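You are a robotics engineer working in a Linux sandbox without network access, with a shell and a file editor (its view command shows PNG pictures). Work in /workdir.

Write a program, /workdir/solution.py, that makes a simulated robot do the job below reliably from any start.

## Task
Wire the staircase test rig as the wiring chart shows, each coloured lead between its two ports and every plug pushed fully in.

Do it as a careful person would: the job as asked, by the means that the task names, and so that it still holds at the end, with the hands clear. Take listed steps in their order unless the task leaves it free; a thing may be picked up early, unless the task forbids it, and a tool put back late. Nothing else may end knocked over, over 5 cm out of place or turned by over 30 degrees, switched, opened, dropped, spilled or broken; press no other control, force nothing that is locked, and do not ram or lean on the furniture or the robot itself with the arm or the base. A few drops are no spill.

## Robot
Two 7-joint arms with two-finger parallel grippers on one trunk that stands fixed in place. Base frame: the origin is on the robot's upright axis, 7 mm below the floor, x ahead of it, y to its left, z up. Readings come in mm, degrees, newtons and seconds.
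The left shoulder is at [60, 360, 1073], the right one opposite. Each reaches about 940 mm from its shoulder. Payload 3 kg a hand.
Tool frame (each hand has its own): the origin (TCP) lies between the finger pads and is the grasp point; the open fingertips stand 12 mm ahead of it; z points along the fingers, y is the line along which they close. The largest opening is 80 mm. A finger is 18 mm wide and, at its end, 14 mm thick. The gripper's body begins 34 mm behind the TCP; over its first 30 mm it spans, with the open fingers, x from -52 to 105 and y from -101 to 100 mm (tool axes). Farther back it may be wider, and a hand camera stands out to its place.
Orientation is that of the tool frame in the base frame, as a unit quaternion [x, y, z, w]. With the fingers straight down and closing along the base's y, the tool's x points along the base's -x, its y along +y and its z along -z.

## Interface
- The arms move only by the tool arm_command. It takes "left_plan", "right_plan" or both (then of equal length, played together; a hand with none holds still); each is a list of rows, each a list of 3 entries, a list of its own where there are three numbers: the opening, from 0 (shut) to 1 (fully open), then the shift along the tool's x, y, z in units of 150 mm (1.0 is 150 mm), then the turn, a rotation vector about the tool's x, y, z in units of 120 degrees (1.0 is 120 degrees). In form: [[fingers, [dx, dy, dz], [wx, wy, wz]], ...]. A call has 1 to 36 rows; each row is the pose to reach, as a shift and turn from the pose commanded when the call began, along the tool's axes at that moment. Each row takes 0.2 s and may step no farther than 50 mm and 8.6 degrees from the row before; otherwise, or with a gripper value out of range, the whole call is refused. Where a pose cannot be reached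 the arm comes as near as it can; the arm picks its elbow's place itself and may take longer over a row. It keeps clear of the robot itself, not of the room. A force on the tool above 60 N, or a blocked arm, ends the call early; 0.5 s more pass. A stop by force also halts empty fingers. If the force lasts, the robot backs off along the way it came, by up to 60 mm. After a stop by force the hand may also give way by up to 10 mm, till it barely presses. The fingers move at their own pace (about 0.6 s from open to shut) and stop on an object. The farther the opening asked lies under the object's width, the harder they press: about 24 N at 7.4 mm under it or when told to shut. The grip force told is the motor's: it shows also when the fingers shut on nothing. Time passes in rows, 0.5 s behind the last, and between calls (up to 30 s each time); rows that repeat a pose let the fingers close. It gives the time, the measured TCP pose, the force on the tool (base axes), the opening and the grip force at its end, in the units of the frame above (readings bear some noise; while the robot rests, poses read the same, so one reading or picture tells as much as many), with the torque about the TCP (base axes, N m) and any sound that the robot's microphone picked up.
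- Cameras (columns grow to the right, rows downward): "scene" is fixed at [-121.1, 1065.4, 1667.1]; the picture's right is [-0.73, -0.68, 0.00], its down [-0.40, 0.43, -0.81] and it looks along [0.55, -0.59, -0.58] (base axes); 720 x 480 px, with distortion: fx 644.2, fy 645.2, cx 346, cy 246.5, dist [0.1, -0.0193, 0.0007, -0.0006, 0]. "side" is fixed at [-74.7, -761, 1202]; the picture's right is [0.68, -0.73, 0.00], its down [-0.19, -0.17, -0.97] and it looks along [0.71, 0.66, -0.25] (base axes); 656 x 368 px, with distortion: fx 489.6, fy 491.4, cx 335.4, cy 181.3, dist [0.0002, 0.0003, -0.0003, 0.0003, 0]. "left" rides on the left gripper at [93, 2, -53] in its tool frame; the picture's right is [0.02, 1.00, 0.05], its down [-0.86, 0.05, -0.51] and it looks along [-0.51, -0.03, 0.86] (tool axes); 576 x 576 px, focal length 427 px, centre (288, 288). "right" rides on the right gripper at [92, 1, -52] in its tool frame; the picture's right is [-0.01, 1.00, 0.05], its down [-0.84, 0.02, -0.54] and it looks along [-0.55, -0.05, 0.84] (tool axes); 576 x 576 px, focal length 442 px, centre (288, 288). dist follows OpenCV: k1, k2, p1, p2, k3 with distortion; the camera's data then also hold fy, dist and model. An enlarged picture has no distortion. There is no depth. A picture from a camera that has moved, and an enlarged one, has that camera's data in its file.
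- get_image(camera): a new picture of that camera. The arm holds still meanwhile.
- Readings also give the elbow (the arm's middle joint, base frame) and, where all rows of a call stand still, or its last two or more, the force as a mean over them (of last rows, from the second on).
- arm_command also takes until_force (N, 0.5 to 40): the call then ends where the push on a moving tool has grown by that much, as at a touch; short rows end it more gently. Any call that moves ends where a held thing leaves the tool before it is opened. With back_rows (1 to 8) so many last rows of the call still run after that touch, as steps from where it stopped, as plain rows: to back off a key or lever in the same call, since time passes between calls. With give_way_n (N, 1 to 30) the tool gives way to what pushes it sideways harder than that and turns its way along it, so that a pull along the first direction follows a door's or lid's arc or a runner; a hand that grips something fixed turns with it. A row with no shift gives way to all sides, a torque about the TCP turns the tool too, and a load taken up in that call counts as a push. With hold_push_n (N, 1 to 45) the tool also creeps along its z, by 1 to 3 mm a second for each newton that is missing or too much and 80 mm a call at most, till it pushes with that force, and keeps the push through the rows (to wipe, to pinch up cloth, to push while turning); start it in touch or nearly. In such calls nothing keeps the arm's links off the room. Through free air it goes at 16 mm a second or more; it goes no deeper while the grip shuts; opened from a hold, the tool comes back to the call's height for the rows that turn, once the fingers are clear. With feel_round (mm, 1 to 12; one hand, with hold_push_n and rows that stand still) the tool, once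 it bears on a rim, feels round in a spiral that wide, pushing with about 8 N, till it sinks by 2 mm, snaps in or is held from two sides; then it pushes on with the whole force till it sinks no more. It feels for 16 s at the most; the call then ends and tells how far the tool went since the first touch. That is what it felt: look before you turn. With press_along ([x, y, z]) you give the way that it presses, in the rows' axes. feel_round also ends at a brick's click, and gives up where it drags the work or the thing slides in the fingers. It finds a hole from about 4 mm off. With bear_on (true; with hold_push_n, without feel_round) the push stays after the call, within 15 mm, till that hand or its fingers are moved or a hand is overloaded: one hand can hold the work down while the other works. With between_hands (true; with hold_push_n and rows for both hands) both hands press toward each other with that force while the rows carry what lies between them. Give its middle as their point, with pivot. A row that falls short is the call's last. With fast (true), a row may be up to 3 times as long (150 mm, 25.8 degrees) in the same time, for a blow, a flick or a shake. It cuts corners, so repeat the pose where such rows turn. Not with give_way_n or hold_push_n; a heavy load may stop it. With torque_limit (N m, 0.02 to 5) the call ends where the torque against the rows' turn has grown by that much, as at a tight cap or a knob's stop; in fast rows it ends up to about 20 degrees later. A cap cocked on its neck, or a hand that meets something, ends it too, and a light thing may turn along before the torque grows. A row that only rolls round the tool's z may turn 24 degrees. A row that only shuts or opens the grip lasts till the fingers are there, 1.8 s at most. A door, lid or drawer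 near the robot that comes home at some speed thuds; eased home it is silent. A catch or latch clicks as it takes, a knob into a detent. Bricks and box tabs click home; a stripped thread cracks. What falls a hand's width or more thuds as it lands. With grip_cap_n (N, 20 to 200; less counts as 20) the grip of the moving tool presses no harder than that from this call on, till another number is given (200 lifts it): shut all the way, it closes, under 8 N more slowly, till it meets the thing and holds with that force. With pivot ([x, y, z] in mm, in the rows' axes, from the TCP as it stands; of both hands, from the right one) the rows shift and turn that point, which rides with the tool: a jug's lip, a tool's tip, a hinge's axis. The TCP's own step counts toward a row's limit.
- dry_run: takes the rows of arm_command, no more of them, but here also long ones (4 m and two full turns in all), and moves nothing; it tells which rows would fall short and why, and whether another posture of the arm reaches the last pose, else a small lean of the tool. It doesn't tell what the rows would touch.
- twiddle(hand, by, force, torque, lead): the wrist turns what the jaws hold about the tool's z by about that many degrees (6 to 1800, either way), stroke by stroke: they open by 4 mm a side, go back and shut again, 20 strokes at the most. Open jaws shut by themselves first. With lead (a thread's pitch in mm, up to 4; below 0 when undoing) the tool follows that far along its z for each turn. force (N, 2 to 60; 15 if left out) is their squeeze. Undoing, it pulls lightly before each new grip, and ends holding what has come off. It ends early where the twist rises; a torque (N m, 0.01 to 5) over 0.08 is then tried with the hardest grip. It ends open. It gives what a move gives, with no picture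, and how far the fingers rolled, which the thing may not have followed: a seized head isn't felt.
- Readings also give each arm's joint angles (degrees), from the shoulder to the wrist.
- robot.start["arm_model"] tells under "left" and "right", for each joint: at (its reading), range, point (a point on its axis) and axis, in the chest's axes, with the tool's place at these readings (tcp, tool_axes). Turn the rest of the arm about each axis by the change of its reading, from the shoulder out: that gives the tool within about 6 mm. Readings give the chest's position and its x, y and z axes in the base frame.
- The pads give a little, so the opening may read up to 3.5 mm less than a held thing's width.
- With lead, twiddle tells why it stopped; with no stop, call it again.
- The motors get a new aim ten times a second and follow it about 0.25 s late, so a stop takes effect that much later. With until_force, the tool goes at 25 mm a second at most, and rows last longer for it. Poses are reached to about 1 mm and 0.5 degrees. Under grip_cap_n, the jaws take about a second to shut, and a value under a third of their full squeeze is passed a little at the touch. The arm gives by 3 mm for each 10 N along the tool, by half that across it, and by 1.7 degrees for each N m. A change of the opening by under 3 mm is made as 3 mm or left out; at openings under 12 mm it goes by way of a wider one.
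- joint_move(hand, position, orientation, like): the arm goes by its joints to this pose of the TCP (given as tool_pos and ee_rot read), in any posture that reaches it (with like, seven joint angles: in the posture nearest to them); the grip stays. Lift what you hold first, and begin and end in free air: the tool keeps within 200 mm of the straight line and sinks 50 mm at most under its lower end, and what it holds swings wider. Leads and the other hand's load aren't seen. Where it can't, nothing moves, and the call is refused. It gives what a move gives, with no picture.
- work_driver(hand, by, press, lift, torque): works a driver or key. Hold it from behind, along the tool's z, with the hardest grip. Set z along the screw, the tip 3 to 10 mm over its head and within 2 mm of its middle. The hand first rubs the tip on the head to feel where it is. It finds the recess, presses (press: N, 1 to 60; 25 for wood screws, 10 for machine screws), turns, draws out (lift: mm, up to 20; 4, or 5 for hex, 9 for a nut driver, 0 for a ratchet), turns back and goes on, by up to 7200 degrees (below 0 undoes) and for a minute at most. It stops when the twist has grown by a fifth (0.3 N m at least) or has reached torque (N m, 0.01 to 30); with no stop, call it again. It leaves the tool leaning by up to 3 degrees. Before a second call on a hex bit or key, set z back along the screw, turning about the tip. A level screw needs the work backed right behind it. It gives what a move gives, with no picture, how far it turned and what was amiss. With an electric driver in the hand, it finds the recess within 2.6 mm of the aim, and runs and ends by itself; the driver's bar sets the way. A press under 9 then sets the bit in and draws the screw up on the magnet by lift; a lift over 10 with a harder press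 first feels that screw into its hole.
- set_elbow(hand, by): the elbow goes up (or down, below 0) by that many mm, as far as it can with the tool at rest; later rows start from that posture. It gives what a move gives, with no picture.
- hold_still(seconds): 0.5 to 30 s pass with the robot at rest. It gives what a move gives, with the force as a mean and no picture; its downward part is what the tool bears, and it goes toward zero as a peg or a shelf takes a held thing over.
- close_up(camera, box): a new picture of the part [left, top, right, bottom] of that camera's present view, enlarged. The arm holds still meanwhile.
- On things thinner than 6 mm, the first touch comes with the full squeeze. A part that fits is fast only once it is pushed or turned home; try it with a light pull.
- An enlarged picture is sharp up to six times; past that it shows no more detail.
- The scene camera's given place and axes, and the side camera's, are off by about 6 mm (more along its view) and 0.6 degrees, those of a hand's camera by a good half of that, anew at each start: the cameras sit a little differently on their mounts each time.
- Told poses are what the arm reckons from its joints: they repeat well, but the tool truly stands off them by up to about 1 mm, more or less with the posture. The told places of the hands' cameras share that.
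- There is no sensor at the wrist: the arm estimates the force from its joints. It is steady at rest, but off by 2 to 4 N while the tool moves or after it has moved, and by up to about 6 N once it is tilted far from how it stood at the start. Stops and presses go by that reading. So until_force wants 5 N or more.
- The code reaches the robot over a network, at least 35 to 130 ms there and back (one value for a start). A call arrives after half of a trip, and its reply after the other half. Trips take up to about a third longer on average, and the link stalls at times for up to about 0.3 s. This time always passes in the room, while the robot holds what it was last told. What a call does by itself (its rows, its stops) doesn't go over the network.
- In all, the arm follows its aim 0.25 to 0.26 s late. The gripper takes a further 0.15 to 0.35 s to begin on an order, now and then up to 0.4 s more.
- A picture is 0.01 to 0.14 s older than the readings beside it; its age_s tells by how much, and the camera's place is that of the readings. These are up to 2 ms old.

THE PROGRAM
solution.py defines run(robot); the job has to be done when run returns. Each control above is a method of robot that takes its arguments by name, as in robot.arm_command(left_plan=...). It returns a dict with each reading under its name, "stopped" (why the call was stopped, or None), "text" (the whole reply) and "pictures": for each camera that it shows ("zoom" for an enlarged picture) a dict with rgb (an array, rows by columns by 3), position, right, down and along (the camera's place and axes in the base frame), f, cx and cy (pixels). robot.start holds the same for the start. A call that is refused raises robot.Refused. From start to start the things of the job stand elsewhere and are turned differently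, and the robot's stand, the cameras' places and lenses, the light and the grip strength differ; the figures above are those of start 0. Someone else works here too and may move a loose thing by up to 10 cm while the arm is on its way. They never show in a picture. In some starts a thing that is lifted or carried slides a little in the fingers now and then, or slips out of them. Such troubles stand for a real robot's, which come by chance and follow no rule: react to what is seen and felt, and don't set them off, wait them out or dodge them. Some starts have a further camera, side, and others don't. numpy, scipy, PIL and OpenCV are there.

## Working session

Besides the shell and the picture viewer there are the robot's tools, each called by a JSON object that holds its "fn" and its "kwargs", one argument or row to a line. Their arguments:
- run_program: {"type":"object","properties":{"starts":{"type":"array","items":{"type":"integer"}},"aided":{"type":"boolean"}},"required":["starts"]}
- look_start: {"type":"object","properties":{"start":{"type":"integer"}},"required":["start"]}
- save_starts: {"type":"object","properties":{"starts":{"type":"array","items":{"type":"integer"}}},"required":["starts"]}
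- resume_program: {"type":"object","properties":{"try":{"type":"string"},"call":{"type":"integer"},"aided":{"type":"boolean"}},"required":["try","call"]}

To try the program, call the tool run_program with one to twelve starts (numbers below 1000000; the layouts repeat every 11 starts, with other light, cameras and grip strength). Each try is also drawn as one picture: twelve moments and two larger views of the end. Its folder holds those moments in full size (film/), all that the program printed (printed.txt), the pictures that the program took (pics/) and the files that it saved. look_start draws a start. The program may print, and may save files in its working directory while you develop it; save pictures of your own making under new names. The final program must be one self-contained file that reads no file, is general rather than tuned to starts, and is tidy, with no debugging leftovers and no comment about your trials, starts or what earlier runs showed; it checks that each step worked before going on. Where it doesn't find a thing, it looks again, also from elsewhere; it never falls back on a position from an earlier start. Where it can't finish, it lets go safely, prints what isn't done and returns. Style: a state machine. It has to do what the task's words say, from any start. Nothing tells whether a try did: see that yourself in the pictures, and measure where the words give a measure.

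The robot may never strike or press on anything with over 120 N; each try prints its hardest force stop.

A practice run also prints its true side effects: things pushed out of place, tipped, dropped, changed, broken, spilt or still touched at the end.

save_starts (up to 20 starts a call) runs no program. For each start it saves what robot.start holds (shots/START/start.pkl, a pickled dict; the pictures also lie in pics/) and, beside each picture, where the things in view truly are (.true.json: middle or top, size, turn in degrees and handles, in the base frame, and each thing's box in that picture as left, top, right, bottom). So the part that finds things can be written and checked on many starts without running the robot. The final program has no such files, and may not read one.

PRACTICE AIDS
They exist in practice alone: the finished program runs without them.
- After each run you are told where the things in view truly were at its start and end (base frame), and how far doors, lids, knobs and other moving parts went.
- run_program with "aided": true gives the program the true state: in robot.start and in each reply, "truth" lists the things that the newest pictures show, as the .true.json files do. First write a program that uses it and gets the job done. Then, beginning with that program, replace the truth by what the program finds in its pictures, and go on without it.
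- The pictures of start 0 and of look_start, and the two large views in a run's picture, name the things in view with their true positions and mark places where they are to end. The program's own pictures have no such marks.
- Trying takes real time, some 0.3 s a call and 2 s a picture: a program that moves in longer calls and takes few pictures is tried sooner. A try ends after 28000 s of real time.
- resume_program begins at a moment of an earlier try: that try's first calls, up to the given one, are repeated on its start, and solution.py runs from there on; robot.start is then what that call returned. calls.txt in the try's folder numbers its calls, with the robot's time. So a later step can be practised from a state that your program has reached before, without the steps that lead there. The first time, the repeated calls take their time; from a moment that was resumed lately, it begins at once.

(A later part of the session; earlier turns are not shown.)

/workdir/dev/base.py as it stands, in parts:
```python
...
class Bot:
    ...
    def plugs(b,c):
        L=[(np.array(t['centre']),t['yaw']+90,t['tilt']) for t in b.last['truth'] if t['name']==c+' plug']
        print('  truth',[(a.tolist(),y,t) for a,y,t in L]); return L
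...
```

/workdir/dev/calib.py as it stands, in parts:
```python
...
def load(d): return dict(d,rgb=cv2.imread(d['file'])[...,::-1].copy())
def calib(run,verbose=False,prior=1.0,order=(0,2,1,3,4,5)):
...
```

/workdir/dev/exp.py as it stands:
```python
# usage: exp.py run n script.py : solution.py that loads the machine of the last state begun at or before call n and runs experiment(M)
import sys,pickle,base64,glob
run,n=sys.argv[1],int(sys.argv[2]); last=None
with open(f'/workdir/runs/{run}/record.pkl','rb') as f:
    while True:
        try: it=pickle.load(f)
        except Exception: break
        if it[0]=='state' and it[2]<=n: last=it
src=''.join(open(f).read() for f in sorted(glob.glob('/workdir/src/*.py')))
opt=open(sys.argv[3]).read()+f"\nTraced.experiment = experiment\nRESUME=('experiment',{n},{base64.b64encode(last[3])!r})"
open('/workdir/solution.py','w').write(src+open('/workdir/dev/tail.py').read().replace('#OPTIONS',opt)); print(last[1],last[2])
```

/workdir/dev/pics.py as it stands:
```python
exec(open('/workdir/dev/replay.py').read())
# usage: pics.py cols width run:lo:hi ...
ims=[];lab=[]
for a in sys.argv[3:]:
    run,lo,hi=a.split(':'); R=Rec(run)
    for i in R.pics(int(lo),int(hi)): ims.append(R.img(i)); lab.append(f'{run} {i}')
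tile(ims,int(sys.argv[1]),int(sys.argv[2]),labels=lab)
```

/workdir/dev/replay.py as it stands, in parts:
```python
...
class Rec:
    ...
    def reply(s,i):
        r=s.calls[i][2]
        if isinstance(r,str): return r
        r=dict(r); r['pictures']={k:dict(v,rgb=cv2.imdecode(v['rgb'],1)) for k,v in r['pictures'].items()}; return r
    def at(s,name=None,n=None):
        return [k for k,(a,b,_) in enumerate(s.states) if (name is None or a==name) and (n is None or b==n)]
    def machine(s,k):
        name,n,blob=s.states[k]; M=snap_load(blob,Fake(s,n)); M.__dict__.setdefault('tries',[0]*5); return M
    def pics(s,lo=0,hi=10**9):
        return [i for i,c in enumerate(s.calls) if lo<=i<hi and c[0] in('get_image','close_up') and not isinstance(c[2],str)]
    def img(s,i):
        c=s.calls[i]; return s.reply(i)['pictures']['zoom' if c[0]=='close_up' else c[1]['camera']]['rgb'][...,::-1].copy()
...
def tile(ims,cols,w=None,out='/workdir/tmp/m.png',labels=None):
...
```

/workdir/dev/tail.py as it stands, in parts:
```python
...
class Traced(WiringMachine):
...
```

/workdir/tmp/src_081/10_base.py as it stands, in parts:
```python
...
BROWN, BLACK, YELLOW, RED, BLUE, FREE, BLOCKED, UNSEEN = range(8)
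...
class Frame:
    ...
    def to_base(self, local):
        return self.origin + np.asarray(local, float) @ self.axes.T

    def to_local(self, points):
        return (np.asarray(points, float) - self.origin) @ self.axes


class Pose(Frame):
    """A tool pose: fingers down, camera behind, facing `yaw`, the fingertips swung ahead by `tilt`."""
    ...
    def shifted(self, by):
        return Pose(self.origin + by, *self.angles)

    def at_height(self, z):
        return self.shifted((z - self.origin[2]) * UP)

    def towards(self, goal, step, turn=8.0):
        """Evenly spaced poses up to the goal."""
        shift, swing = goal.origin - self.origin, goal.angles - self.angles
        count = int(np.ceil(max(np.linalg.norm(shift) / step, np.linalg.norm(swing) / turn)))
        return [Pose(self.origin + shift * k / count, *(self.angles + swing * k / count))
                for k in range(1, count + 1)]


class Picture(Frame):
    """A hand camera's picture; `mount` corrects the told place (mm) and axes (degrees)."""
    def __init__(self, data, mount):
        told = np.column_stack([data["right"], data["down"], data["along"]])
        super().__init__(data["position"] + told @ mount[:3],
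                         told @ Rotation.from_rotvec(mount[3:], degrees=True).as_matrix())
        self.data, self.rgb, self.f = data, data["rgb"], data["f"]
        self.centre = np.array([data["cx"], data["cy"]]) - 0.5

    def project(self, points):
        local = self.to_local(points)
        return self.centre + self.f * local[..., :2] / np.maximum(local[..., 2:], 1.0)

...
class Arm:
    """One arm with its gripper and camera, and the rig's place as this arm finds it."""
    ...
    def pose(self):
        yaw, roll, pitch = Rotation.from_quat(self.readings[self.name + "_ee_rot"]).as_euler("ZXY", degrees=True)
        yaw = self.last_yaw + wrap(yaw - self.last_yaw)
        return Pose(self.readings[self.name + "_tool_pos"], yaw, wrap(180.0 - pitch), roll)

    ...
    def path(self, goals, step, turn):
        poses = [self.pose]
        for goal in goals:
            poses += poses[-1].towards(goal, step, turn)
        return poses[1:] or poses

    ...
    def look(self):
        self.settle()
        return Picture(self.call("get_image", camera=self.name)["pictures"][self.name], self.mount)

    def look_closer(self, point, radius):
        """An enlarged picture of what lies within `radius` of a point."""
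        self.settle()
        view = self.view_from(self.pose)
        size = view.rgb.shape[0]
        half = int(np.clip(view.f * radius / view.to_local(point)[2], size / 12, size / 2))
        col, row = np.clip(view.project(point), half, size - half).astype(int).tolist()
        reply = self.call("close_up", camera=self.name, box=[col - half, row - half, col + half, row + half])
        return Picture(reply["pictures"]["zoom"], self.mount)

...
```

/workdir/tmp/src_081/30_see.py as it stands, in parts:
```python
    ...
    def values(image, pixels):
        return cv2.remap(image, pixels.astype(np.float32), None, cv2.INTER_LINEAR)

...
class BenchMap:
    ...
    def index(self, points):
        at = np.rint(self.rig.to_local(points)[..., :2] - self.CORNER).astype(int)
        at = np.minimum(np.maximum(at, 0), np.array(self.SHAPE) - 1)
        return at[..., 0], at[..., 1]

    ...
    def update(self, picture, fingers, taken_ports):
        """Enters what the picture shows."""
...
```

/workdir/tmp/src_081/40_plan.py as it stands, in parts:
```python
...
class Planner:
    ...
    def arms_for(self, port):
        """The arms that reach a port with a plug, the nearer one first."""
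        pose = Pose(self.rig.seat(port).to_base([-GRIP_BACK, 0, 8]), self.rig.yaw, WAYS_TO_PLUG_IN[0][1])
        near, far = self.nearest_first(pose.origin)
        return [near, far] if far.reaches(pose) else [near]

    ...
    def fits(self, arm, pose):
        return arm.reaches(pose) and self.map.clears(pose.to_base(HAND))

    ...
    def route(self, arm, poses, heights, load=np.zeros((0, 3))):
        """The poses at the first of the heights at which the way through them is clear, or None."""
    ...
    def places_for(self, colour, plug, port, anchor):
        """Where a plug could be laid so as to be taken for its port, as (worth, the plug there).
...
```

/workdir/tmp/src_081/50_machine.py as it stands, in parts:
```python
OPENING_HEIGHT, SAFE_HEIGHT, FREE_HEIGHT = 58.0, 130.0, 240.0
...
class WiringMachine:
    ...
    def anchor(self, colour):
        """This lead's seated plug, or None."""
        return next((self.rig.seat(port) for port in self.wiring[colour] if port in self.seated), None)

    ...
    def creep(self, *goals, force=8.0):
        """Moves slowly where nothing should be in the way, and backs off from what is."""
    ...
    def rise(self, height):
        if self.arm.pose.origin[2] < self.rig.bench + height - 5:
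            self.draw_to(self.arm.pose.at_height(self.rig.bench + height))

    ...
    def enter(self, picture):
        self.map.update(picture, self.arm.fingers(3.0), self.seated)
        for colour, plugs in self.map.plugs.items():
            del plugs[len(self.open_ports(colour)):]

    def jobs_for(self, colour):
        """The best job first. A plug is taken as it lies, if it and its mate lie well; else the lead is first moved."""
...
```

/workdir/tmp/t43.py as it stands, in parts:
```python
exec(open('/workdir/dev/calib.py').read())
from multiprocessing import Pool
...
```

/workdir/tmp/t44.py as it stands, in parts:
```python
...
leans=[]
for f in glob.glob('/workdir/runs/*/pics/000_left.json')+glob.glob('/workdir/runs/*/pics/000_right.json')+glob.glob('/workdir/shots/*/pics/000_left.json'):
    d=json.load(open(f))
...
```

View /workdir/tmp/m.png

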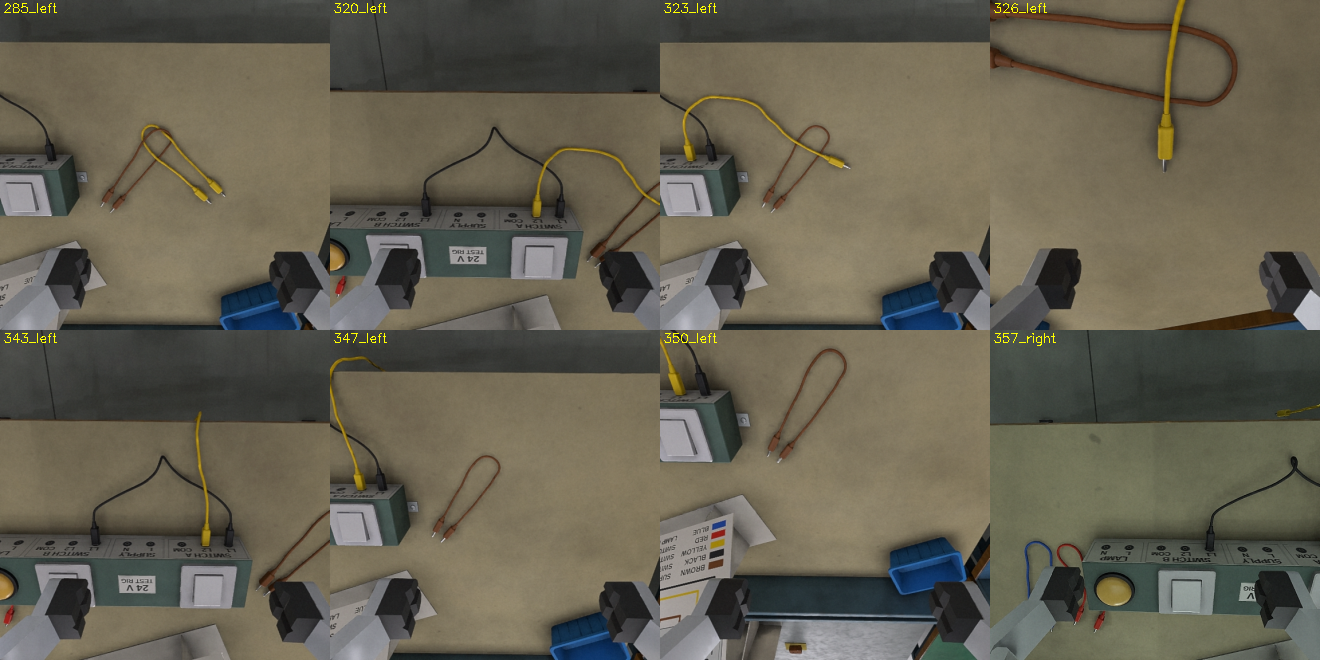

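```bash
cd /workdir && cat > tmp/t45.py <<'EOF'
exec(open('/workdir/dev/calib.py').read())
run='082_start900010'
F=sorted(glob.glob(f'/workdir/runs/{run}/pics/*.json'),key=lambda f:int(os.path.basename(f).split('_')[0])); F=[f for f in F if not os.path.basename(f).startswith('000')]
C=[l.split() for l in open(f'/workdir/runs/{run}/calls.txt')]; P=[i for i,c in enumerate(C) if c[3] in('get_image','close_up')]
k=[os.path.basename(f) for f in F].index('326_left.json')
print(' '.join(f"{C[i][0]}:{C[i][3][:3]}:{float(C[i][1])-float(C[i-1][1]):.1f}" for i in range(P[k],P[k+1]+1)))
out=calib(run,False,order=range(6))
R=Rec('078_start133'); M=R.machine(R.at('choose')[0])
for h,(rig,mount,_,_) in out.items(): M.arms[h].mount=mount; print(h,rig.origin,M.arms[h].rig.origin)
M.seated={0,5,1}; M.arm=M.arms['left']
def pic(n):
    d=json.load(open(f'/workdir/runs/{run}/pics/{n}.json')); d={k:(np.array(v) if isinstance(v,list) else v) for k,v in d.items()}; d['file']=f'/workdir/runs/{run}/pics/{n}.png'; return Picture(load(d),M.arm.mount)
first=pic('000_left'); P0=Pose(first.data['position']+[93,0,-53],0)
for n in ('320_left','323_left','326_left'):
    p=pic(n); axes=p.axes@first.axes.T@P0.axes; o=p.to_base(first.to_local(P0.origin))
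    M.arm.readings.update(left_tool_pos=o,left_ee_rot=Rotation.from_matrix(axes).as_quat(),left_opening=80.); M.enter(p)
for pl in M.map.plugs[YELLOW]: print('plug',M.rig.to_local(pl.origin),pl.bearing)
for j in itertools.islice(M.jobs_for(YELLOW),2):
    print(j.arm.name,bool(j.plug),M.rig.to_local(j.pose.origin),j.pose.angles,[(M.rig.to_local(r.origin),r.angles) for r in j.route or []])
print([(round(w,2),M.rig.to_local(l.origin)[:2].round().tolist(),round(l.bearing)) for w,l in M.planner.places_for(YELLOW,M.map.plugs[YELLOW][0],6,M.anchor(YELLOW))[:6]], [a.name for a in M.planner.arms_for(6)])
EOF
python3 tmp/t45.py; grep -h 'touch_down yellow' runs/078_start133/printed.txt runs/056_start122/printed.txt; grep -h 'touch_down.* plug .*->' runs/078_*/printed.txt runs/081_*/printed.txt runs/056_*/printed.txt | cut -d' ' -f4- | sed 's/  */ /g' | head -30
```

```text
283:get:0.1 284:arm:2.1 285:dry:0.1 286:arm:5.1 287:arm:1.8 288:arm:0.8 289:arm:1.2 290:arm:8.3 291:arm:1.9 292:arm:1.2 293:arm:2.4 294:arm:1.2 295:arm:1.6 296:arm:3.4 297:arm:3.3 298:hol:1.0 299:get:0.1
left [743.68 -95.77 772.64] [745.23 -95.92 774.11]
right [745.32 -97.39 773.67] [744.98 -96.37 773.2 ]
plug [ 17.76 430.81 -23.21] 63.000000000000014
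left True [ 10.53 415.42 -15.88] [63.  0.  0.] [(array([ 10.53, 415.42,  -0.88]), array([63.,  0.,  0.])), (array([-132.51,  301.64,   -0.88]), array([69.1,  0. ,  0. ]))]
left False [-11.83 368.11 -13.2 ] [61.75 25.    0.  ] [(array([-11.83, 368.11,   1.8 ]), array([61.75, 25.  ,  0.  ])), (array([-159.09,  398.74,    1.8 ]), array([61.75, 25.  ,  0.  ]))]
[(np.float64(2.17), [-127.0, 318.0], 69), (np.float64(2.08), [-128.0, 298.0], 71), (np.float64(1.49), [-127.0, 338.0], 69), (np.float64(1.48), [-101.0, 315.0], 60), (np.float64(1.08), [-152.0, 339.0], 77), (np.float64(1.01), [-152.0, 319.0], 77)] ['right']
[165 299s] touch_down yellow cord left [ 85. 371.] [15. 25.] op 15 -> [ 65. 451.] 29
[187 340s] touch_down yellow plug left [ 97. 467.] [37. 18.] op 23
[222 416s] touch_down yellow plug left [  5. 408.] [49.  0.] op 26 -> [-133.  302.] 69
[245 464s] touch_down yellow plug right [-135.  298.] [63. 18.] op 26
[130 260s] touch_down yellow cord left [ 82. 371.] [15. 25.] op 15 -> [ 65. 452.] 26
[149 299s] touch_down yellow plug left [116. 404.] [-1. 18.] op 26
[184 374s] touch_down yellow plug left [ -7. 435.] [59.  0.] op 26 -> [-133.  302.] 69
[204 419s] touch_down yellow plug right [-151.  305.] [91. 18.] op 26
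black plug left [-51. 491.] [53. 0.] op 26 -> [-87. 379.] 48
yellow plug left [ 8. 368.] [31. 0.] op 26 -> [-66. 358.] 43
yellow plug left [ 61. 329.] [66. 0.] op 36 -> [ 20. 351.] 54
yellow plug left [ 2. 376.] [39. 0.] op 26 -> [-133. 342.] 70
yellow plug left [-36. 375.] [49. 0.] op 26 -> [-132. 302.] 72
black plug left [ 46. 424.] [43. 0.] op 26 -> [-134. 302.] 76
black plug left [-18. 440.] [45. 0.] op 26 -> [-134. 302.] 73
yellow plug left [ 5. 408.] [49. 0.] op 26 -> [-133. 302.] 69
black plug left [ 13. 443.] [41. 0.] op 19 -> [-136. 283.] 73
yellow plug left [ 31. 400.] [41. 0.] op 26 -> [-87. 319.] 47
brown plug left [-53. 312.] [-112. 25.] op 36 -> [-87. 325.] -96
black plug left [ 4. 441.] [-114. 0.] op 36 -> [-136. 283.] -82
yellow plug left [ 17. 385.] [35. 0.] op 26 -> [-87. 319.] 47
black plug left [-54. 490.] [53. 0.] op 26 -> [-87. 379.] 48
yellow plug left [ 26. 374.] [29. 0.] op 26 -> [-66. 358.] 43
black plug left [-55. 491.] [55. 0.] op 26 -> [-111. 401.] 58
yellow plug left [ 15. 364.] [29. 0.] op 26 -> [-66. 358.] 43
red plug right [ 199. -244.] [166. -25.] op 36 -> [ 102. -418.] 119
black plug left [-25. 443.] [47. 0.] op 23 -> [-109. 340.] 57
yellow plug left [ 33. 349.] [27. 0.] op 26 -> [-110. 341.] 59
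black plug left [-50. 490.] [55. 0.] op 26 -> [-133. 402.] 65
yellow plug left [ 21. 369.] [27. 0.] op 26 -> [-66. 358.] 43
yellow plug left [ 58. 326.] [66. 0.] op 36 -> [ 20. 351.] 54
yellow plug left [ -1. 371.] [33. 0.] op 26 -> [-133. 362.] 72
yellow plug left [ 50. 380.] [41. 0.] op 26 -> [-109. 300.] 60
yellow plug left [-32. 396.] [51. 0.] op 26 -> [-132. 302.] 72
black plug left [ 35. 421.] [43. 0.] op 26 -> [-134. 302.] 76
black plug left [-23. 436.] [45. 0.] op 26 -> [-134. 302.] 73
yellow plug left [ -7. 435.] [59. 0.] op 26 -> [-133. 302.] 69
yellow plug left [-23. 356.] [35. 0.] op 26 -> [-87. 319.] 47
```

```bash
cd /workdir && grep -n -A3 '222 416s' runs/078_start133/printed.txt | cut -c1-80 && cat > tmp/e10.py <<'EOF'
DEV_CLOCK=2600
_call=Arm.call
def where(M):
    r=M.robot.get_image(camera='scene'); t=r['truth']
    t=t if isinstance(t,list) else sum((v if isinstance(v,list) else [v] for v in t.values()),[])
    return [(M.rig.to_local(x['middle']).round().tolist(),x.get('turn')) for x in t if 'yellow plug' in str(x.get('name',x)) and abs(M.rig.to_local(x['middle'])[1]-154)+abs(M.rig.to_local(x['middle'])[0]+12)>12]
def experiment(M):
    def call(a,control,**kw):
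        r=_call(a,control,**kw)
        if control=='arm_command': print('  ',M.rig.to_local(a.pose.origin).round().tolist(),'F',(a.rig.axes.T@a.force).round(),'op',a.opening,r.get('heard'),str(r['stopped'])[:30],where(M))
        return r
    Arm.call=call
    print(where(M))
    M.job.route[0]=M.arm.pose.at_height(M.job.route[0].origin[2])
    #MORE
    return M.drag
def survey(M):
    M.robot.hold_still(seconds=5); print(where(M))
Traced.survey=survey
EOF
python3 dev/exp.py 078_start133 229 tmp/e10.py
```

```text
52:[222 416s] touch_down yellow plug left [  5. 408.] [49.  0.] op 26 -> [-133. 
53-[226 425s] grip 
54-[228 427s] drag 
55-[235 446s] survey 
drag 228
```

{"fn": "resume_program", "kwargs": {
  "try": "082_start900010",
  "call": 289,
  "aided": true
}}

```text
start 900010: the program ran to its end; ended at 548 s after 1 calls; force stops 0; side effects: sr yellow a is still touched; picture: runs/083_start900010/film.png
truly, at the start (base frame, mm): brown test lead middle [769.0, 257.0, 749.0]; brown plug middle [863.0, 199.0, 751.0], turned -131.0 degrees; brown plug middle [846.0, 179.0, 751.0], turned -128.0 degrees; black test lead middle [665.0, 402.0, 747.0]; black plug middle [777.0, 409.0, 751.0], turned -98.0 degrees; black plug middle [771.0, 365.0, 751.0], turned -98.0 degrees; yellow test lead middle [775.0, 277.0, 749.0]; yellow plug middle [883.0, 302.0, 751.0], turned -87.0 degrees; yellow plug middle [883.0, 282.0, 751.0], turned -76.0 degrees; red test lead middle [822.0, -350.0, 747.0]; red plug middle [933.0, -334.0, 751.0], turned -117.0 degrees; red plug middle [913.0, -374.0, 751.0], turned -117.0 degrees; blue test lead middle [819.0, -434.0, 747.0]; blue plug middle [930.0, -433.0, 751.0], turned -101.0 degrees; blue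 plug middle [922.0, -476.0, 751.0], turned -101.0 degrees; right test rig rocker middle [791.0, -162.0, 823.0], turned to -6.0 degrees (shut -6.0, open 6.0)
truly, at the end (base frame, mm): brown test lead middle [766.0, 253.0, 747.0]; brown plug middle [863.0, 199.0, 751.0], turned -131.0 degrees; brown plug middle [846.0, 178.0, 751.0], turned -122.0 degrees; black test lead middle [654.0, -9.0, 765.0]; black plug middle [732.0, -122.0, 773.0], turned -92.0 degrees; black plug middle [739.0, 96.0, 773.0], turned -91.0 degrees; yellow test lead middle [686.0, 168.0, 755.0]; yellow plug middle [772.0, 324.0, 751.0], turned -27.0 degrees; yellow plug middle [738.0, 58.0, 773.0], turned -92.0 degrees; red test lead middle [822.0, -350.0, 747.0]; red plug middle [933.0, -334.0, 751.0], turned -117.0 degrees; red plug middle [913.0, -374.0, 751.0], turned -117.0 degrees; blue test lead middle [819.0, -434.0, 747.0]; blue plug middle [930.0, -433.0, 751.0], turned -101.0 degrees; blue plug middle [922.0, -476.0, 751.0], turned -101.0 degrees; left test rig rocker middle [798.0, 56.0, 823.0], turned to -6.0 degrees (shut -6.0, open 6.0)
truly, parts that move: right test rig rocker turns from -6 (shut) to 6 (open) degrees: -6 at the start, -6 to -6 on the way, -6 at the end; left test rig rocker turns from -6 (shut) to 6 (open) degrees: -6 at the start, -6 to -6 on the way, -6 at the end
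```

```bash
cd /workdir && cp tmp/final_081.py solution.py && grep -v '^ *$' runs/083_start900010/printed.txt | cut -c1-200
```

```text
[229 547s] experiment 
Traceback (most recent call last):
  File "solution.py", line 1836, in run
    M = snap_load(base64.b64decode(RESUME[2]), robot); robot.n = RESUME[1]; M.arm.readings.update({k: v for k, v in robot.start.items() if k != 'pictures'}); M.troubles = 0; M.go(getattr(M, RESUME[0])
                                                                                                                                                                              ~~~~^^^^^^^^^^^^^^^^^^^^^^
  File "solution.py", line 1789, in go
    try: state = state()
                 ~~~~~^^
  File "solution.py", line 1821, in experiment
    print(where(M))
          ~~~~~^^^
  File "solution.py", line 1814, in where
    return [(M.rig.to_local(x['middle']).round().tolist(),x.get('turn')) for x in t if 'yellow plug' in str(x.get('name',x)) and abs(M.rig.to_local(x['middle'])[1]-154)+abs(M.rig.to_local(x['middle'])
                                                                                                                                                    ~^^^^^^^^^^
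KeyError: 'middle'
real 1
```

```bash
cd /workdir && md5sum solution.py tmp/final_081.py && python3 - <<'EOF'
exec(open('/workdir/dev/replay.py').read())
R=Rec('083_start900010'); t=R.calls[0][2]['truth']; print([x for x in t if 'yellow plug' in str(x)])
EOF
```

```text
d7b7570481d3d252710b44039d6ca20d  solution.py
d7b7570481d3d252710b44039d6ca20d  tmp/final_081.py
[{'name': 'yellow plug', 'centre': [772.0, 324.0, 751.0], 'size': [12.0, 12.0, 57.0], 'yaw': -27.0, 'tilt': 90, 'foot_top_z': [745.0, 757.0]}, {'name': 'yellow plug', 'centre': [738.0, 58.0, 773.0], 'size': [12.0, 12.0, 57.0], 'yaw': -92.0, 'tilt': 90, 'foot_top_z': [767.0, 779.0]}]
```

```bash
cd /workdir && sed -i "s/x\['middle'\]/x['centre']/g; s/x.get('turn')/x.get('yaw'),x.get('tilt')/" tmp/e10.py && python3 dev/exp.py 078_start133 229 tmp/e10.py
```

```text
drag 228
```

{"fn": "resume_program", "kwargs": {
  "try": "082_start900010",
  "call": 289,
  "aided": true
}}

```text
start 900010: the program ran to its end; ended at 574 s after 17 calls; force stops 0; side effects: sr yellow is still touched; picture: runs/084_start900010/film.png
truly, at the start (base frame, mm): brown test lead middle [769.0, 257.0, 749.0]; brown plug middle [863.0, 199.0, 751.0], turned -131.0 degrees; brown plug middle [846.0, 179.0, 751.0], turned -128.0 degrees; black test lead middle [665.0, 402.0, 747.0]; black plug middle [777.0, 409.0, 751.0], turned -98.0 degrees; black plug middle [771.0, 365.0, 751.0], turned -98.0 degrees; yellow test lead middle [775.0, 277.0, 749.0]; yellow plug middle [883.0, 302.0, 751.0], turned -87.0 degrees; yellow plug middle [883.0, 282.0, 751.0], turned -76.0 degrees; red test lead middle [822.0, -350.0, 747.0]; red plug middle [933.0, -334.0, 751.0], turned -117.0 degrees; red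 plug middle [913.0, -374.0, 751.0], turned -117.0 degrees; blue test lead middle [819.0, -434.0, 747.0]; blue plug middle [930.0, -433.0, 751.0], turned -101.0 degrees; blue plug middle [922.0, -476.0, 751.0], turned -101.0 degrees; right test rig rocker middle [791.0, -162.0, 823.0], turned to -6.0 degrees (shut -6.0, open 6.0)
truly, at the end (base frame, mm): brown test lead middle [766.0, 253.0, 747.0]; brown plug middle [863.0, 199.0, 751.0], turned -131.0 degrees; brown plug middle [846.0, 178.0, 751.0], turned -122.0 degrees; black test lead middle [654.0, -9.0, 766.0]; black plug middle [732.0, -122.0, 773.0], turned -92.0 degrees; black plug middle [739.0, 96.0, 773.0], turned -91.0 degrees; yellow test lead middle [653.0, 140.0, 828.0]; yellow plug middle [693.0, 241.0, 825.0], turned -76.0 degrees; yellow plug middle [738.0, 58.0, 773.0], turned -92.0 degrees; red test lead middle [822.0, -350.0, 747.0]; red plug middle [933.0, -334.0, 751.0], turned -117.0 degrees; red plug middle [913.0, -374.0, 751.0], turned -117.0 degrees; blue test lead middle [819.0, -434.0, 747.0]; blue plug middle [930.0, -433.0, 751.0], turned -101.0 degrees; blue plug middle [922.0, -476.0, 751.0], turned -101.0 degrees; left test rig rocker middle [798.0, 56.0, 823.0], turned to -6.0 degrees (shut -6.0, open 6.0)
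truly, parts that move: right test rig rocker turns from -6 (shut) to 6 (open) degrees: -6 at the start, -6 to -6 on the way, -6 at the end; left test rig rocker turns from -6 (shut) to 6 (open) degrees: -6 at the start, -6 to -6 on the way, -6 at the end
```

```bash
cd /workdir && cp tmp/final_081.py solution.py && grep -v '^ *$' runs/084_start900010/printed.txt | cut -c1-160
```

```text
[229 547s] experiment 
[([14.0, 421.0, -22.0], -27.0, 90)]
[230 547s] drag 
   [-133.0, 302.0, -2.0] F [-3.  0. -0.] op 11.5 None None [([-130.0, 307.0, -9.0], -21.0, 90)]
   [-132.0, 302.0, -15.0] F [-2. -0.  2.] op 11.5 None stopped in row 4 (left hand):  [([-130.0, 307.0, -22.0], -21.0, 90)]
   [-132.0, 302.0, -15.0] F [-2. -1.  1.] op 31.5 None None [([-89.0, 363.0, -17.0], -44.0, 73)]
   [-133.0, 302.0, 29.0] F [-2. -0.  1.] op 31.5 None None [([-86.0, 357.0, -9.0], -63.0, 49)]
   [-133.0, 302.0, 29.0] F [-3. -1.  2.] op 0.0 None None [([-91.0, 358.0, -9.0], -58.0, 47)]
   [-133.0, 302.0, 29.0] F [-3. -1.  2.] op 80.0 None None [([-79.0, 353.0, -10.0], -83.0, 50)]
   [-133.0, 302.0, 101.0] F [-1. -0.  1.] op 80.0 None None [([-63.0, 335.0, 52.0], -75.0, 30)]
[244 568s] survey 
[([-63.0, 336.0, 52.0], -76.0, 31)]
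real 55
```

```bash
cd /workdir && sed 's/^    M.robot.hold_still(seconds=5); print(where(M))/    M.arm.look(); print("twist"); M.twist_free(80); M.arm.look(); print(where(M))/' tmp/e10.py > tmp/e11.py && python3 dev/exp.py 078_start133 229 tmp/e11.py
```

```text
drag 228
```

{"fn": "resume_program", "kwargs": {
  "try": "082_start900010",
  "call": 289,
  "aided": true
}}

```text
start 900010: the program ran to its end; ended at 580 s after 28 calls; force stops 0; side effects: sr yellow is still touched; picture: runs/085_start900010/film.png
truly, at the start (base frame, mm): brown test lead middle [769.0, 257.0, 749.0]; brown plug middle [863.0, 199.0, 751.0], turned -131.0 degrees; brown plug middle [846.0, 179.0, 751.0], turned -128.0 degrees; black test lead middle [665.0, 402.0, 747.0]; black plug middle [777.0, 409.0, 751.0], turned -98.0 degrees; black plug middle [771.0, 365.0, 751.0], turned -98.0 degrees; yellow test lead middle [775.0, 277.0, 749.0]; yellow plug middle [883.0, 302.0, 751.0], turned -87.0 degrees; yellow plug middle [883.0, 282.0, 751.0], turned -76.0 degrees; red test lead middle [822.0, -350.0, 747.0]; red plug middle [933.0, -334.0, 751.0], turned -117.0 degrees; red plug middle [913.0, -374.0, 751.0], turned -117.0 degrees; blue test lead middle [819.0, -434.0, 747.0]; blue plug middle [930.0, -433.0, 751.0], turned -101.0 degrees; blue plug middle [922.0, -476.0, 751.0], turned -101.0 degrees; right test rig rocker middle [791.0, -162.0, 823.0], turned to -6.0 degrees (shut -6.0, open 6.0)
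truly, at the end (base frame, mm): brown test lead middle [766.0, 253.0, 747.0]; brown plug middle [863.0, 199.0, 751.0], turned -131.0 degrees; brown plug middle [846.0, 178.0, 751.0], turned -122.0 degrees; black test lead middle [654.0, -9.0, 765.0]; black plug middle [732.0, -122.0, 773.0], turned -92.0 degrees; black plug middle [739.0, 96.0, 773.0], turned -91.0 degrees; yellow test lead middle [649.0, 137.0, 822.0]; yellow plug middle [695.0, 239.0, 837.0], turned -74.0 degrees; yellow plug middle [738.0, 58.0, 773.0], turned -92.0 degrees; red test lead middle [822.0, -350.0, 747.0]; red plug middle [933.0, -334.0, 751.0], turned -117.0 degrees; red plug middle [913.0, -374.0, 751.0], turned -117.0 degrees; blue test lead middle [819.0, -434.0, 747.0]; blue plug middle [930.0, -433.0, 751.0], turned -101.0 degrees; blue plug middle [922.0, -476.0, 751.0], turned -101.0 degrees; left test rig rocker middle [798.0, 56.0, 823.0], turned to -6.0 degrees (shut -6.0, open 6.0)
truly, parts that move: right test rig rocker turns from -6 (shut) to 6 (open) degrees: -6 at the start, -6 to -6 on the way, -6 at the end; left test rig rocker turns from -6 (shut) to 6 (open) degrees: -6 at the start, -6 to -6 on the way, -6 at the end
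```

```bash
cd /workdir && cp tmp/final_081.py solution.py && grep -v '^ *$' runs/085_start900010/printed.txt | cut -c1-160; python3 dev/pics.py 2 400 085_start900010:0:99
```

```text
[229 547s] experiment 
[([14.0, 421.0, -22.0], -27.0, 90)]
[230 547s] drag 
   [-132.0, 302.0, -2.0] F [-3.  0. -0.] op 11.5 None None [([-129.0, 308.0, -10.0], -21.0, 90)]
   [-133.0, 302.0, -15.0] F [-2. -1.  2.] op 11.5 None stopped in row 4 (left hand):  [([-130.0, 307.0, -22.0], -21.0, 90)]
   [-133.0, 302.0, -15.0] F [-2. -1.  2.] op 31.5 None None [([-92.0, 354.0, -18.0], -80.0, 71)]
   [-133.0, 302.0, 29.0] F [-2. -1. -0.] op 31.5 None None [([-92.0, 348.0, -7.0], -67.0, 43)]
   [-133.0, 302.0, 29.0] F [-2. -0. -0.] op 0.0 None None [([-97.0, 347.0, -7.0], -61.0, 42)]
   [-133.0, 302.0, 28.0] F [-2. -0. -0.] op 80.0 None None [([-83.0, 342.0, -8.0], -87.0, 45)]
   [-133.0, 302.0, 100.0] F [1. 0. 1.] op 80.0 None None [([-61.0, 336.0, 66.0], -71.0, 41)]
[244 568s] survey 
twist
   [-132.0, 303.0, 101.0] F [-2.  1. -1.] op 80.0 None None [([-61.0, 352.0, 67.0], -64.0, 42)]
   [-133.0, 302.0, 100.0] F [-2. -0. -0.] op 80.0 None None [([-62.0, 338.0, 67.0], -69.0, 43)]
   [-133.0, 302.0, 100.0] F [-2. -1.  1.] op 80.0 None None [([-83.0, 250.0, 66.0], -119.0, 42)]
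   [-134.0, 302.0, 100.0] F [-2.  1. -0.] op 80.0 None None [([-59.0, 332.0, 63.0], -76.0, 38)]
[([-61.0, 334.0, 64.0], -74.0, 40)]
real 71
```

```bash
cd /workdir && python3 - <<'EOF'
exec(open('/workdir/dev/replay.py').read())
R=Rec('085_start900010'); L=[i for i in R.pics() if R.calls[i][1]['camera']=='left']; S=[i for i in R.pics() if R.calls[i][1]['camera']=='scene']
d=R.reply(S[7])['pictures']['scene']; c=Picture(d,np.zeros(6)).project([650,190,820]).astype(int)
crop=lambda i: cv2.resize(R.img(i)[max(c[1]-70,0):c[1]+70,c[0]-70:c[0]+70],None,fx=3,fy=3,interpolation=cv2.INTER_CUBIC)
tile([crop(S[3]),crop(S[5]),crop(S[7]),R.img(L[0])],4,330)
EOF
```

```text
(no output)
```

View /workdir/tmp/m.png

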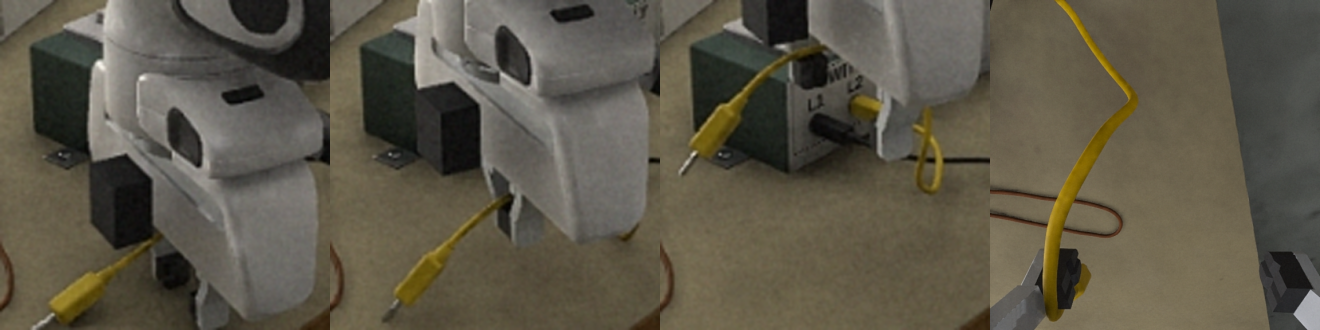

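```bash
cd /workdir && python3 - <<'EOF'
s=open('tmp/e10.py').read()
s=s.replace('''    M.robot.hold_still(seconds=5); print(where(M))''','''    arm=M.arm
    for k in range(2):
        arm.look(); print('shed')
        low=arm.pose.at_height(arm.bench+45); way=low.towards(low.shifted(-50*low.axes[:,1]),10.0)
        M.creep(low,*itertools.takewhile(lambda p: M.planner.fits(arm,p),way)); arm.look(); M.rise(SAFE_HEIGHT)
    arm.look()''')
open('tmp/e12.py','w').write(s)
EOF
python3 dev/exp.py 078_start133 229 tmp/e12.py; grep -n -A1 '^def \|    def ' src/30_see.py | grep -v '^--' | cut -c1-150 | head -24
```

```text
drag 228
1:def relative_to_bench(picture, likely_bench):
2-    """The picture's colours as multiples of the bench top's colour around each pixel."""
15:def label_colours(ratio):
16-    """For each pixel the lead colour that it shows, or FREE. Red and brown are told apart by whole patches."""
33:def middle_of(plug):
34-    return plug.to_base([-BODY / 2, 0, 0])
37:def boot_of(plug):
38-    return plug.to_base([-BODY - BOOT, 0, 0])
41:def plug_solids(scale, roll):
42-    """Points on a plug's rounded body, rolled about its axis, and on its boot."""
52:def plug_outline(picture, plug, solids):
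53-    """Pixels along a plug's outline, a millimetre apart, and the outward step of a millimetre at each."""
73:def fit_plug(picture, likeness, hidden, plug, scale, turn_axis, stages, trust=0.0):
74-    """Shifts and turns a plug in the plane across `turn_axis` till `likeness` falls most across its outline.
80:    def values(image, pixels):
81-        return cv2.remap(image, pixels.astype(np.float32), None, cv2.INTER_LINEAR)
83:    def span(reach, step):
84-        return np.arange(-reach, reach + step / 2, step)
117:def likeness_to(picture, colour, plug):
118-    """From 0 to 1: how much each pixel looks like the plug of that colour that is about there."""
131:def moving_likeness(colour, first, plug_then, picture, plug):
132-    """The likeness to a held plug, without what stayed behind when it was moved since the first picture."""
139:def fit_lying_plug(picture, mask, hidden, place, scale):
140-    """Fits a plug that lies at about that place, whichever way it points."""
```

{"fn": "resume_program", "kwargs": {
  "try": "082_start900010",
  "call": 289,
  "aided": true
}}

```text
start 900010: the program ran to its end; ended at 593 s after 33 calls; force stops 0; side effects: sr yellow is still touched; picture: runs/086_start900010/film.png
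truly, at the start (base frame, mm): brown test lead middle [769.0, 257.0, 749.0]; brown plug middle [863.0, 199.0, 751.0], turned -131.0 degrees; brown plug middle [846.0, 179.0, 751.0], turned -128.0 degrees; black test lead middle [665.0, 402.0, 747.0]; black plug middle [777.0, 409.0, 751.0], turned -98.0 degrees; black plug middle [771.0, 365.0, 751.0], turned -98.0 degrees; yellow test lead middle [775.0, 277.0, 749.0]; yellow plug middle [883.0, 302.0, 751.0], turned -87.0 degrees; yellow plug middle [883.0, 282.0, 751.0], turned -76.0 degrees; red test lead middle [822.0, -350.0, 747.0]; red plug middle [933.0, -334.0, 751.0], turned -117.0 degrees; red plug middle [913.0, -374.0, 751.0], turned -117.0 degrees; blue test lead middle [819.0, -434.0, 747.0]; blue plug middle [930.0, -433.0, 751.0], turned -101.0 degrees; blue plug middle [922.0, -476.0, 751.0], turned -101.0 degrees; right test rig rocker middle [791.0, -162.0, 823.0], turned to -6.0 degrees (shut -6.0, open 6.0)
truly, at the end (base frame, mm): brown test lead middle [769.0, 256.0, 747.0]; brown plug middle [863.0, 199.0, 751.0], turned -131.0 degrees; brown plug middle [846.0, 178.0, 751.0], turned -122.0 degrees; black test lead middle [654.0, -9.0, 766.0]; black plug middle [732.0, -122.0, 773.0], turned -92.0 degrees; black plug middle [739.0, 96.0, 773.0], turned -91.0 degrees; yellow test lead middle [673.0, 139.0, 824.0]; yellow plug middle [755.0, 207.0, 836.0], turned -102.0 degrees; yellow plug middle [738.0, 58.0, 773.0], turned -92.0 degrees; red test lead middle [822.0, -350.0, 747.0]; red plug middle [933.0, -334.0, 751.0], turned -117.0 degrees; red plug middle [913.0, -374.0, 751.0], turned -117.0 degrees; blue test lead middle [819.0, -434.0, 747.0]; blue plug middle [930.0, -433.0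, 751.0], turned -101.0 degrees; blue plug middle [922.0, -476.0, 751.0], turned -101.0 degrees; left test rig rocker middle [798.0, 56.0, 823.0], turned to -6.0 degrees (shut -6.0, open 6.0)
truly, parts that move: right test rig rocker turns from -6 (shut) to 6 (open) degrees: -6 at the start, -6 to -6 on the way, -6 at the end; left test rig rocker turns from -6 (shut) to 6 (open) degrees: -6 at the start, -6 to -6 on the way, -6 at the end
```

```bash
cd /workdir && cp tmp/final_081.py solution.py && grep -v '^ *$' runs/086_start900010/printed.txt | cut -c1-160 | tail -11
```

```text
   [-133.0, 302.0, 29.0] F [-2. -1.  0.] op 0.0 None None [([-91.0, 357.0, -9.0], -58.0, 47)]
   [-133.0, 302.0, 29.0] F [-2. -0.  0.] op 80.0 None None [([-79.0, 352.0, -10.0], -83.0, 50)]
   [-133.0, 302.0, 101.0] F [1. 0. 1.] op 80.0 None None [([-63.0, 336.0, 53.0], -75.0, 32)]
[244 568s] survey 
shed
   [-86.0, 286.0, 16.0] F [-2. -0.  1.] op 80.0 None None [([-33.0, 332.0, -12.0], -130.0, 57)]
   [-86.0, 286.0, 100.0] F [-1. -2. -2.] op 80.0 None None [([1.0, 303.0, 65.0], -102.0, 40)]
shed
   [-86.0, 286.0, 17.0] F [-1.  0.  0.] op 80.0 None None [([13.0, 294.0, -11.0], -108.0, 54)]
   [-85.0, 286.0, 100.0] F [-3. -1. -1.] op 80.0 None None [([-1.0, 304.0, 62.0], -103.0, 38)]
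real 95
```

```bash
cd /workdir && md5sum solution.py tmp/final_081.py && wc -l solution.py && python3 -c "import ast;ast.parse(open('solution.py').read());print('parses')" && grep -nE "open\(|pickle|truth|DEV_|imwrite|np\.save|np\.load" solution.py; sed -n 1,40p solution.py
```

```text
d7b7570481d3d252710b44039d6ca20d  solution.py
d7b7570481d3d252710b44039d6ca20d  tmp/final_081.py
1737 solution.py
parses
"""Wires the staircase test rig as its chart shows.

The hand cameras find the rig, read the chart and map the leads on the bench. Each plug is then taken,
sighted by the other hand, felt into its port and pushed home; a lead that lies badly is first drawn
into the open. The states are the methods of WiringMachine.
"""

import contextlib
import itertools

import cv2
import numpy as np
from scipy import ndimage, optimize
from scipy.spatial.transform import Rotation

SIDE = {"left": 1, "right": -1}
OTHER = {"left": "right", "right": "left"}
UP = np.array([0.0, 0.0, 1.0])

# The robot (mm, degrees).
SHOULDER, PARKED = np.array([60.0, 360.0, 1073.0]), np.array([450.0, 470.0, 1050.0])
FULL_OPENING, EMPTY_GRIP = 80.0, 0.35
FINGER_TIP, FINGER_HALF_WIDTH, FINGER_THICKNESS = 12.0, 9.0, 14.0
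WRIST_BACK, WRIST_ASIDE, WRIST_REACH = 207.0, 88.0, 695.0
TWIST_MIDDLE, TWIST_REACH = -45.0, 150.0
ELBOW_UP = (-20.0, 0.0, 140.0, 0.0, 60.0)

# The rig at scale 1. Its frame: origin amid the ports, x into the face, y to the left, z up.
PORT_Y = np.array([191.0, 153.0, 115.0, 63.7, 25.7, -25.7, -63.7, -101.7, -153.0, -191.0])
PORT_HEIGHT = 29.0
DISC_RADIUS = 7.3
RING_RADII = (2.3, 2.9)
RIG_DEPTH, RIG_HALF_LENGTH = 88.0, 223.0
RIG_HEIGHT, ROCKER_HEIGHT, BRACKET_HEIGHT = 70.0, 88.0, 8.0
BENCH_GUESS = 740.0

# How far the chart's stand reaches in front of its row of dots, and beyond the row's ends.
CHART_FRONT, CHART_SIDE = 115.0, 55.0

# A lead at scale 1. A plug's frame: origin where the pin leaves the body, x along the pin.
```

```bash
cd /workdir && ls -d */ ; ls -d */08[2-6]* 2>/dev/null; for d in $(ls -d */082* 2>/dev/null); do echo "== $d"; tail -n 3 $d/printed.txt; done
```

```text
dev/
pics/
runs/
shots/
src/
start0/
tmp/
runs/082_start900000
runs/082_start900001
runs/082_start900002
runs/082_start900003
runs/082_start900004
runs/082_start900005
runs/082_start900006
runs/082_start900007
runs/082_start900008
runs/082_start900009
runs/082_start900010
runs/082_start956789
runs/083_start900010
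runs/084_start900010
runs/085_start900010
runs/086_start900010
== runs/082_start900000
touch_down: a finger came down on something
All leads are in.
== runs/082_start900001
All leads are in.
== runs/082_start900002
All leads are in.
== runs/082_start900003
All leads are in.
== runs/082_start900004
All leads are in.
== runs/082_start900005
All leads are in.
== runs/082_start900006
All leads are in.
== runs/082_start900007
All leads are in.
== runs/082_start900008
All leads are in.
== runs/082_start900009
All leads are in.
== runs/082_start900010
choose: no loose plug is in view and within reach
choose: no loose plug is in view and within reach
Not done. Leads not fully plugged in: yellow.
== runs/082_start956789
All leads are in.
```

```bash
cd /workdir && grep -nEi "trial|earlier run|start [0-9]|runs? [0-9]|debug|todo|xxx" solution.py; echo "--- prints"; grep -n "print(" solution.py; echo "--- end"; tail -n 25 solution.py; ls runs/082_start900010
```

```text
--- prints
1175:                print(f"{state.__name__}: {trouble}")
1733:        print(f"Not done. Leads not fully plugged in: {', '.join(undone)}." if undone else "All leads are in.")
--- end
        for arm in (self.arm, self.other_arm):
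            eye, target = arm.rig.spot(-80, arm.side * 108, 235), arm.rig.spot(-20, arm.side * 108)
            picture = self.look_from(arm, eye, target, below=-20.0)
            for port in np.flatnonzero(arm.side * PORT_Y > 0).tolist():
                if self.gap_at(picture, port, UP) > LOOSE_GAP and self.pushes[port] < MOST_PUSHES + 2:
                    self.port, self.sight_offset = port, None
                    return self.take_again
        return self.finish

    def recover(self):
        self.stand_back()
        return self.survey_anew()

    def finish(self):
        self.stand_back()
        return self.report

    def report(self):
        undone = [name for colour, name in enumerate(COLOURS)
                  if not self.wiring or self.open_ports(colour) or self.gaps[self.wiring[colour]].max() > LOOSE_GAP]
        print(f"Not done. Leads not fully plugged in: {', '.join(undone)}." if undone else "All leads are in.")


def run(robot):
    WiringMachine(robot).run()
calls.txt
film
film.png
pics
printed.txt
solution.py
```

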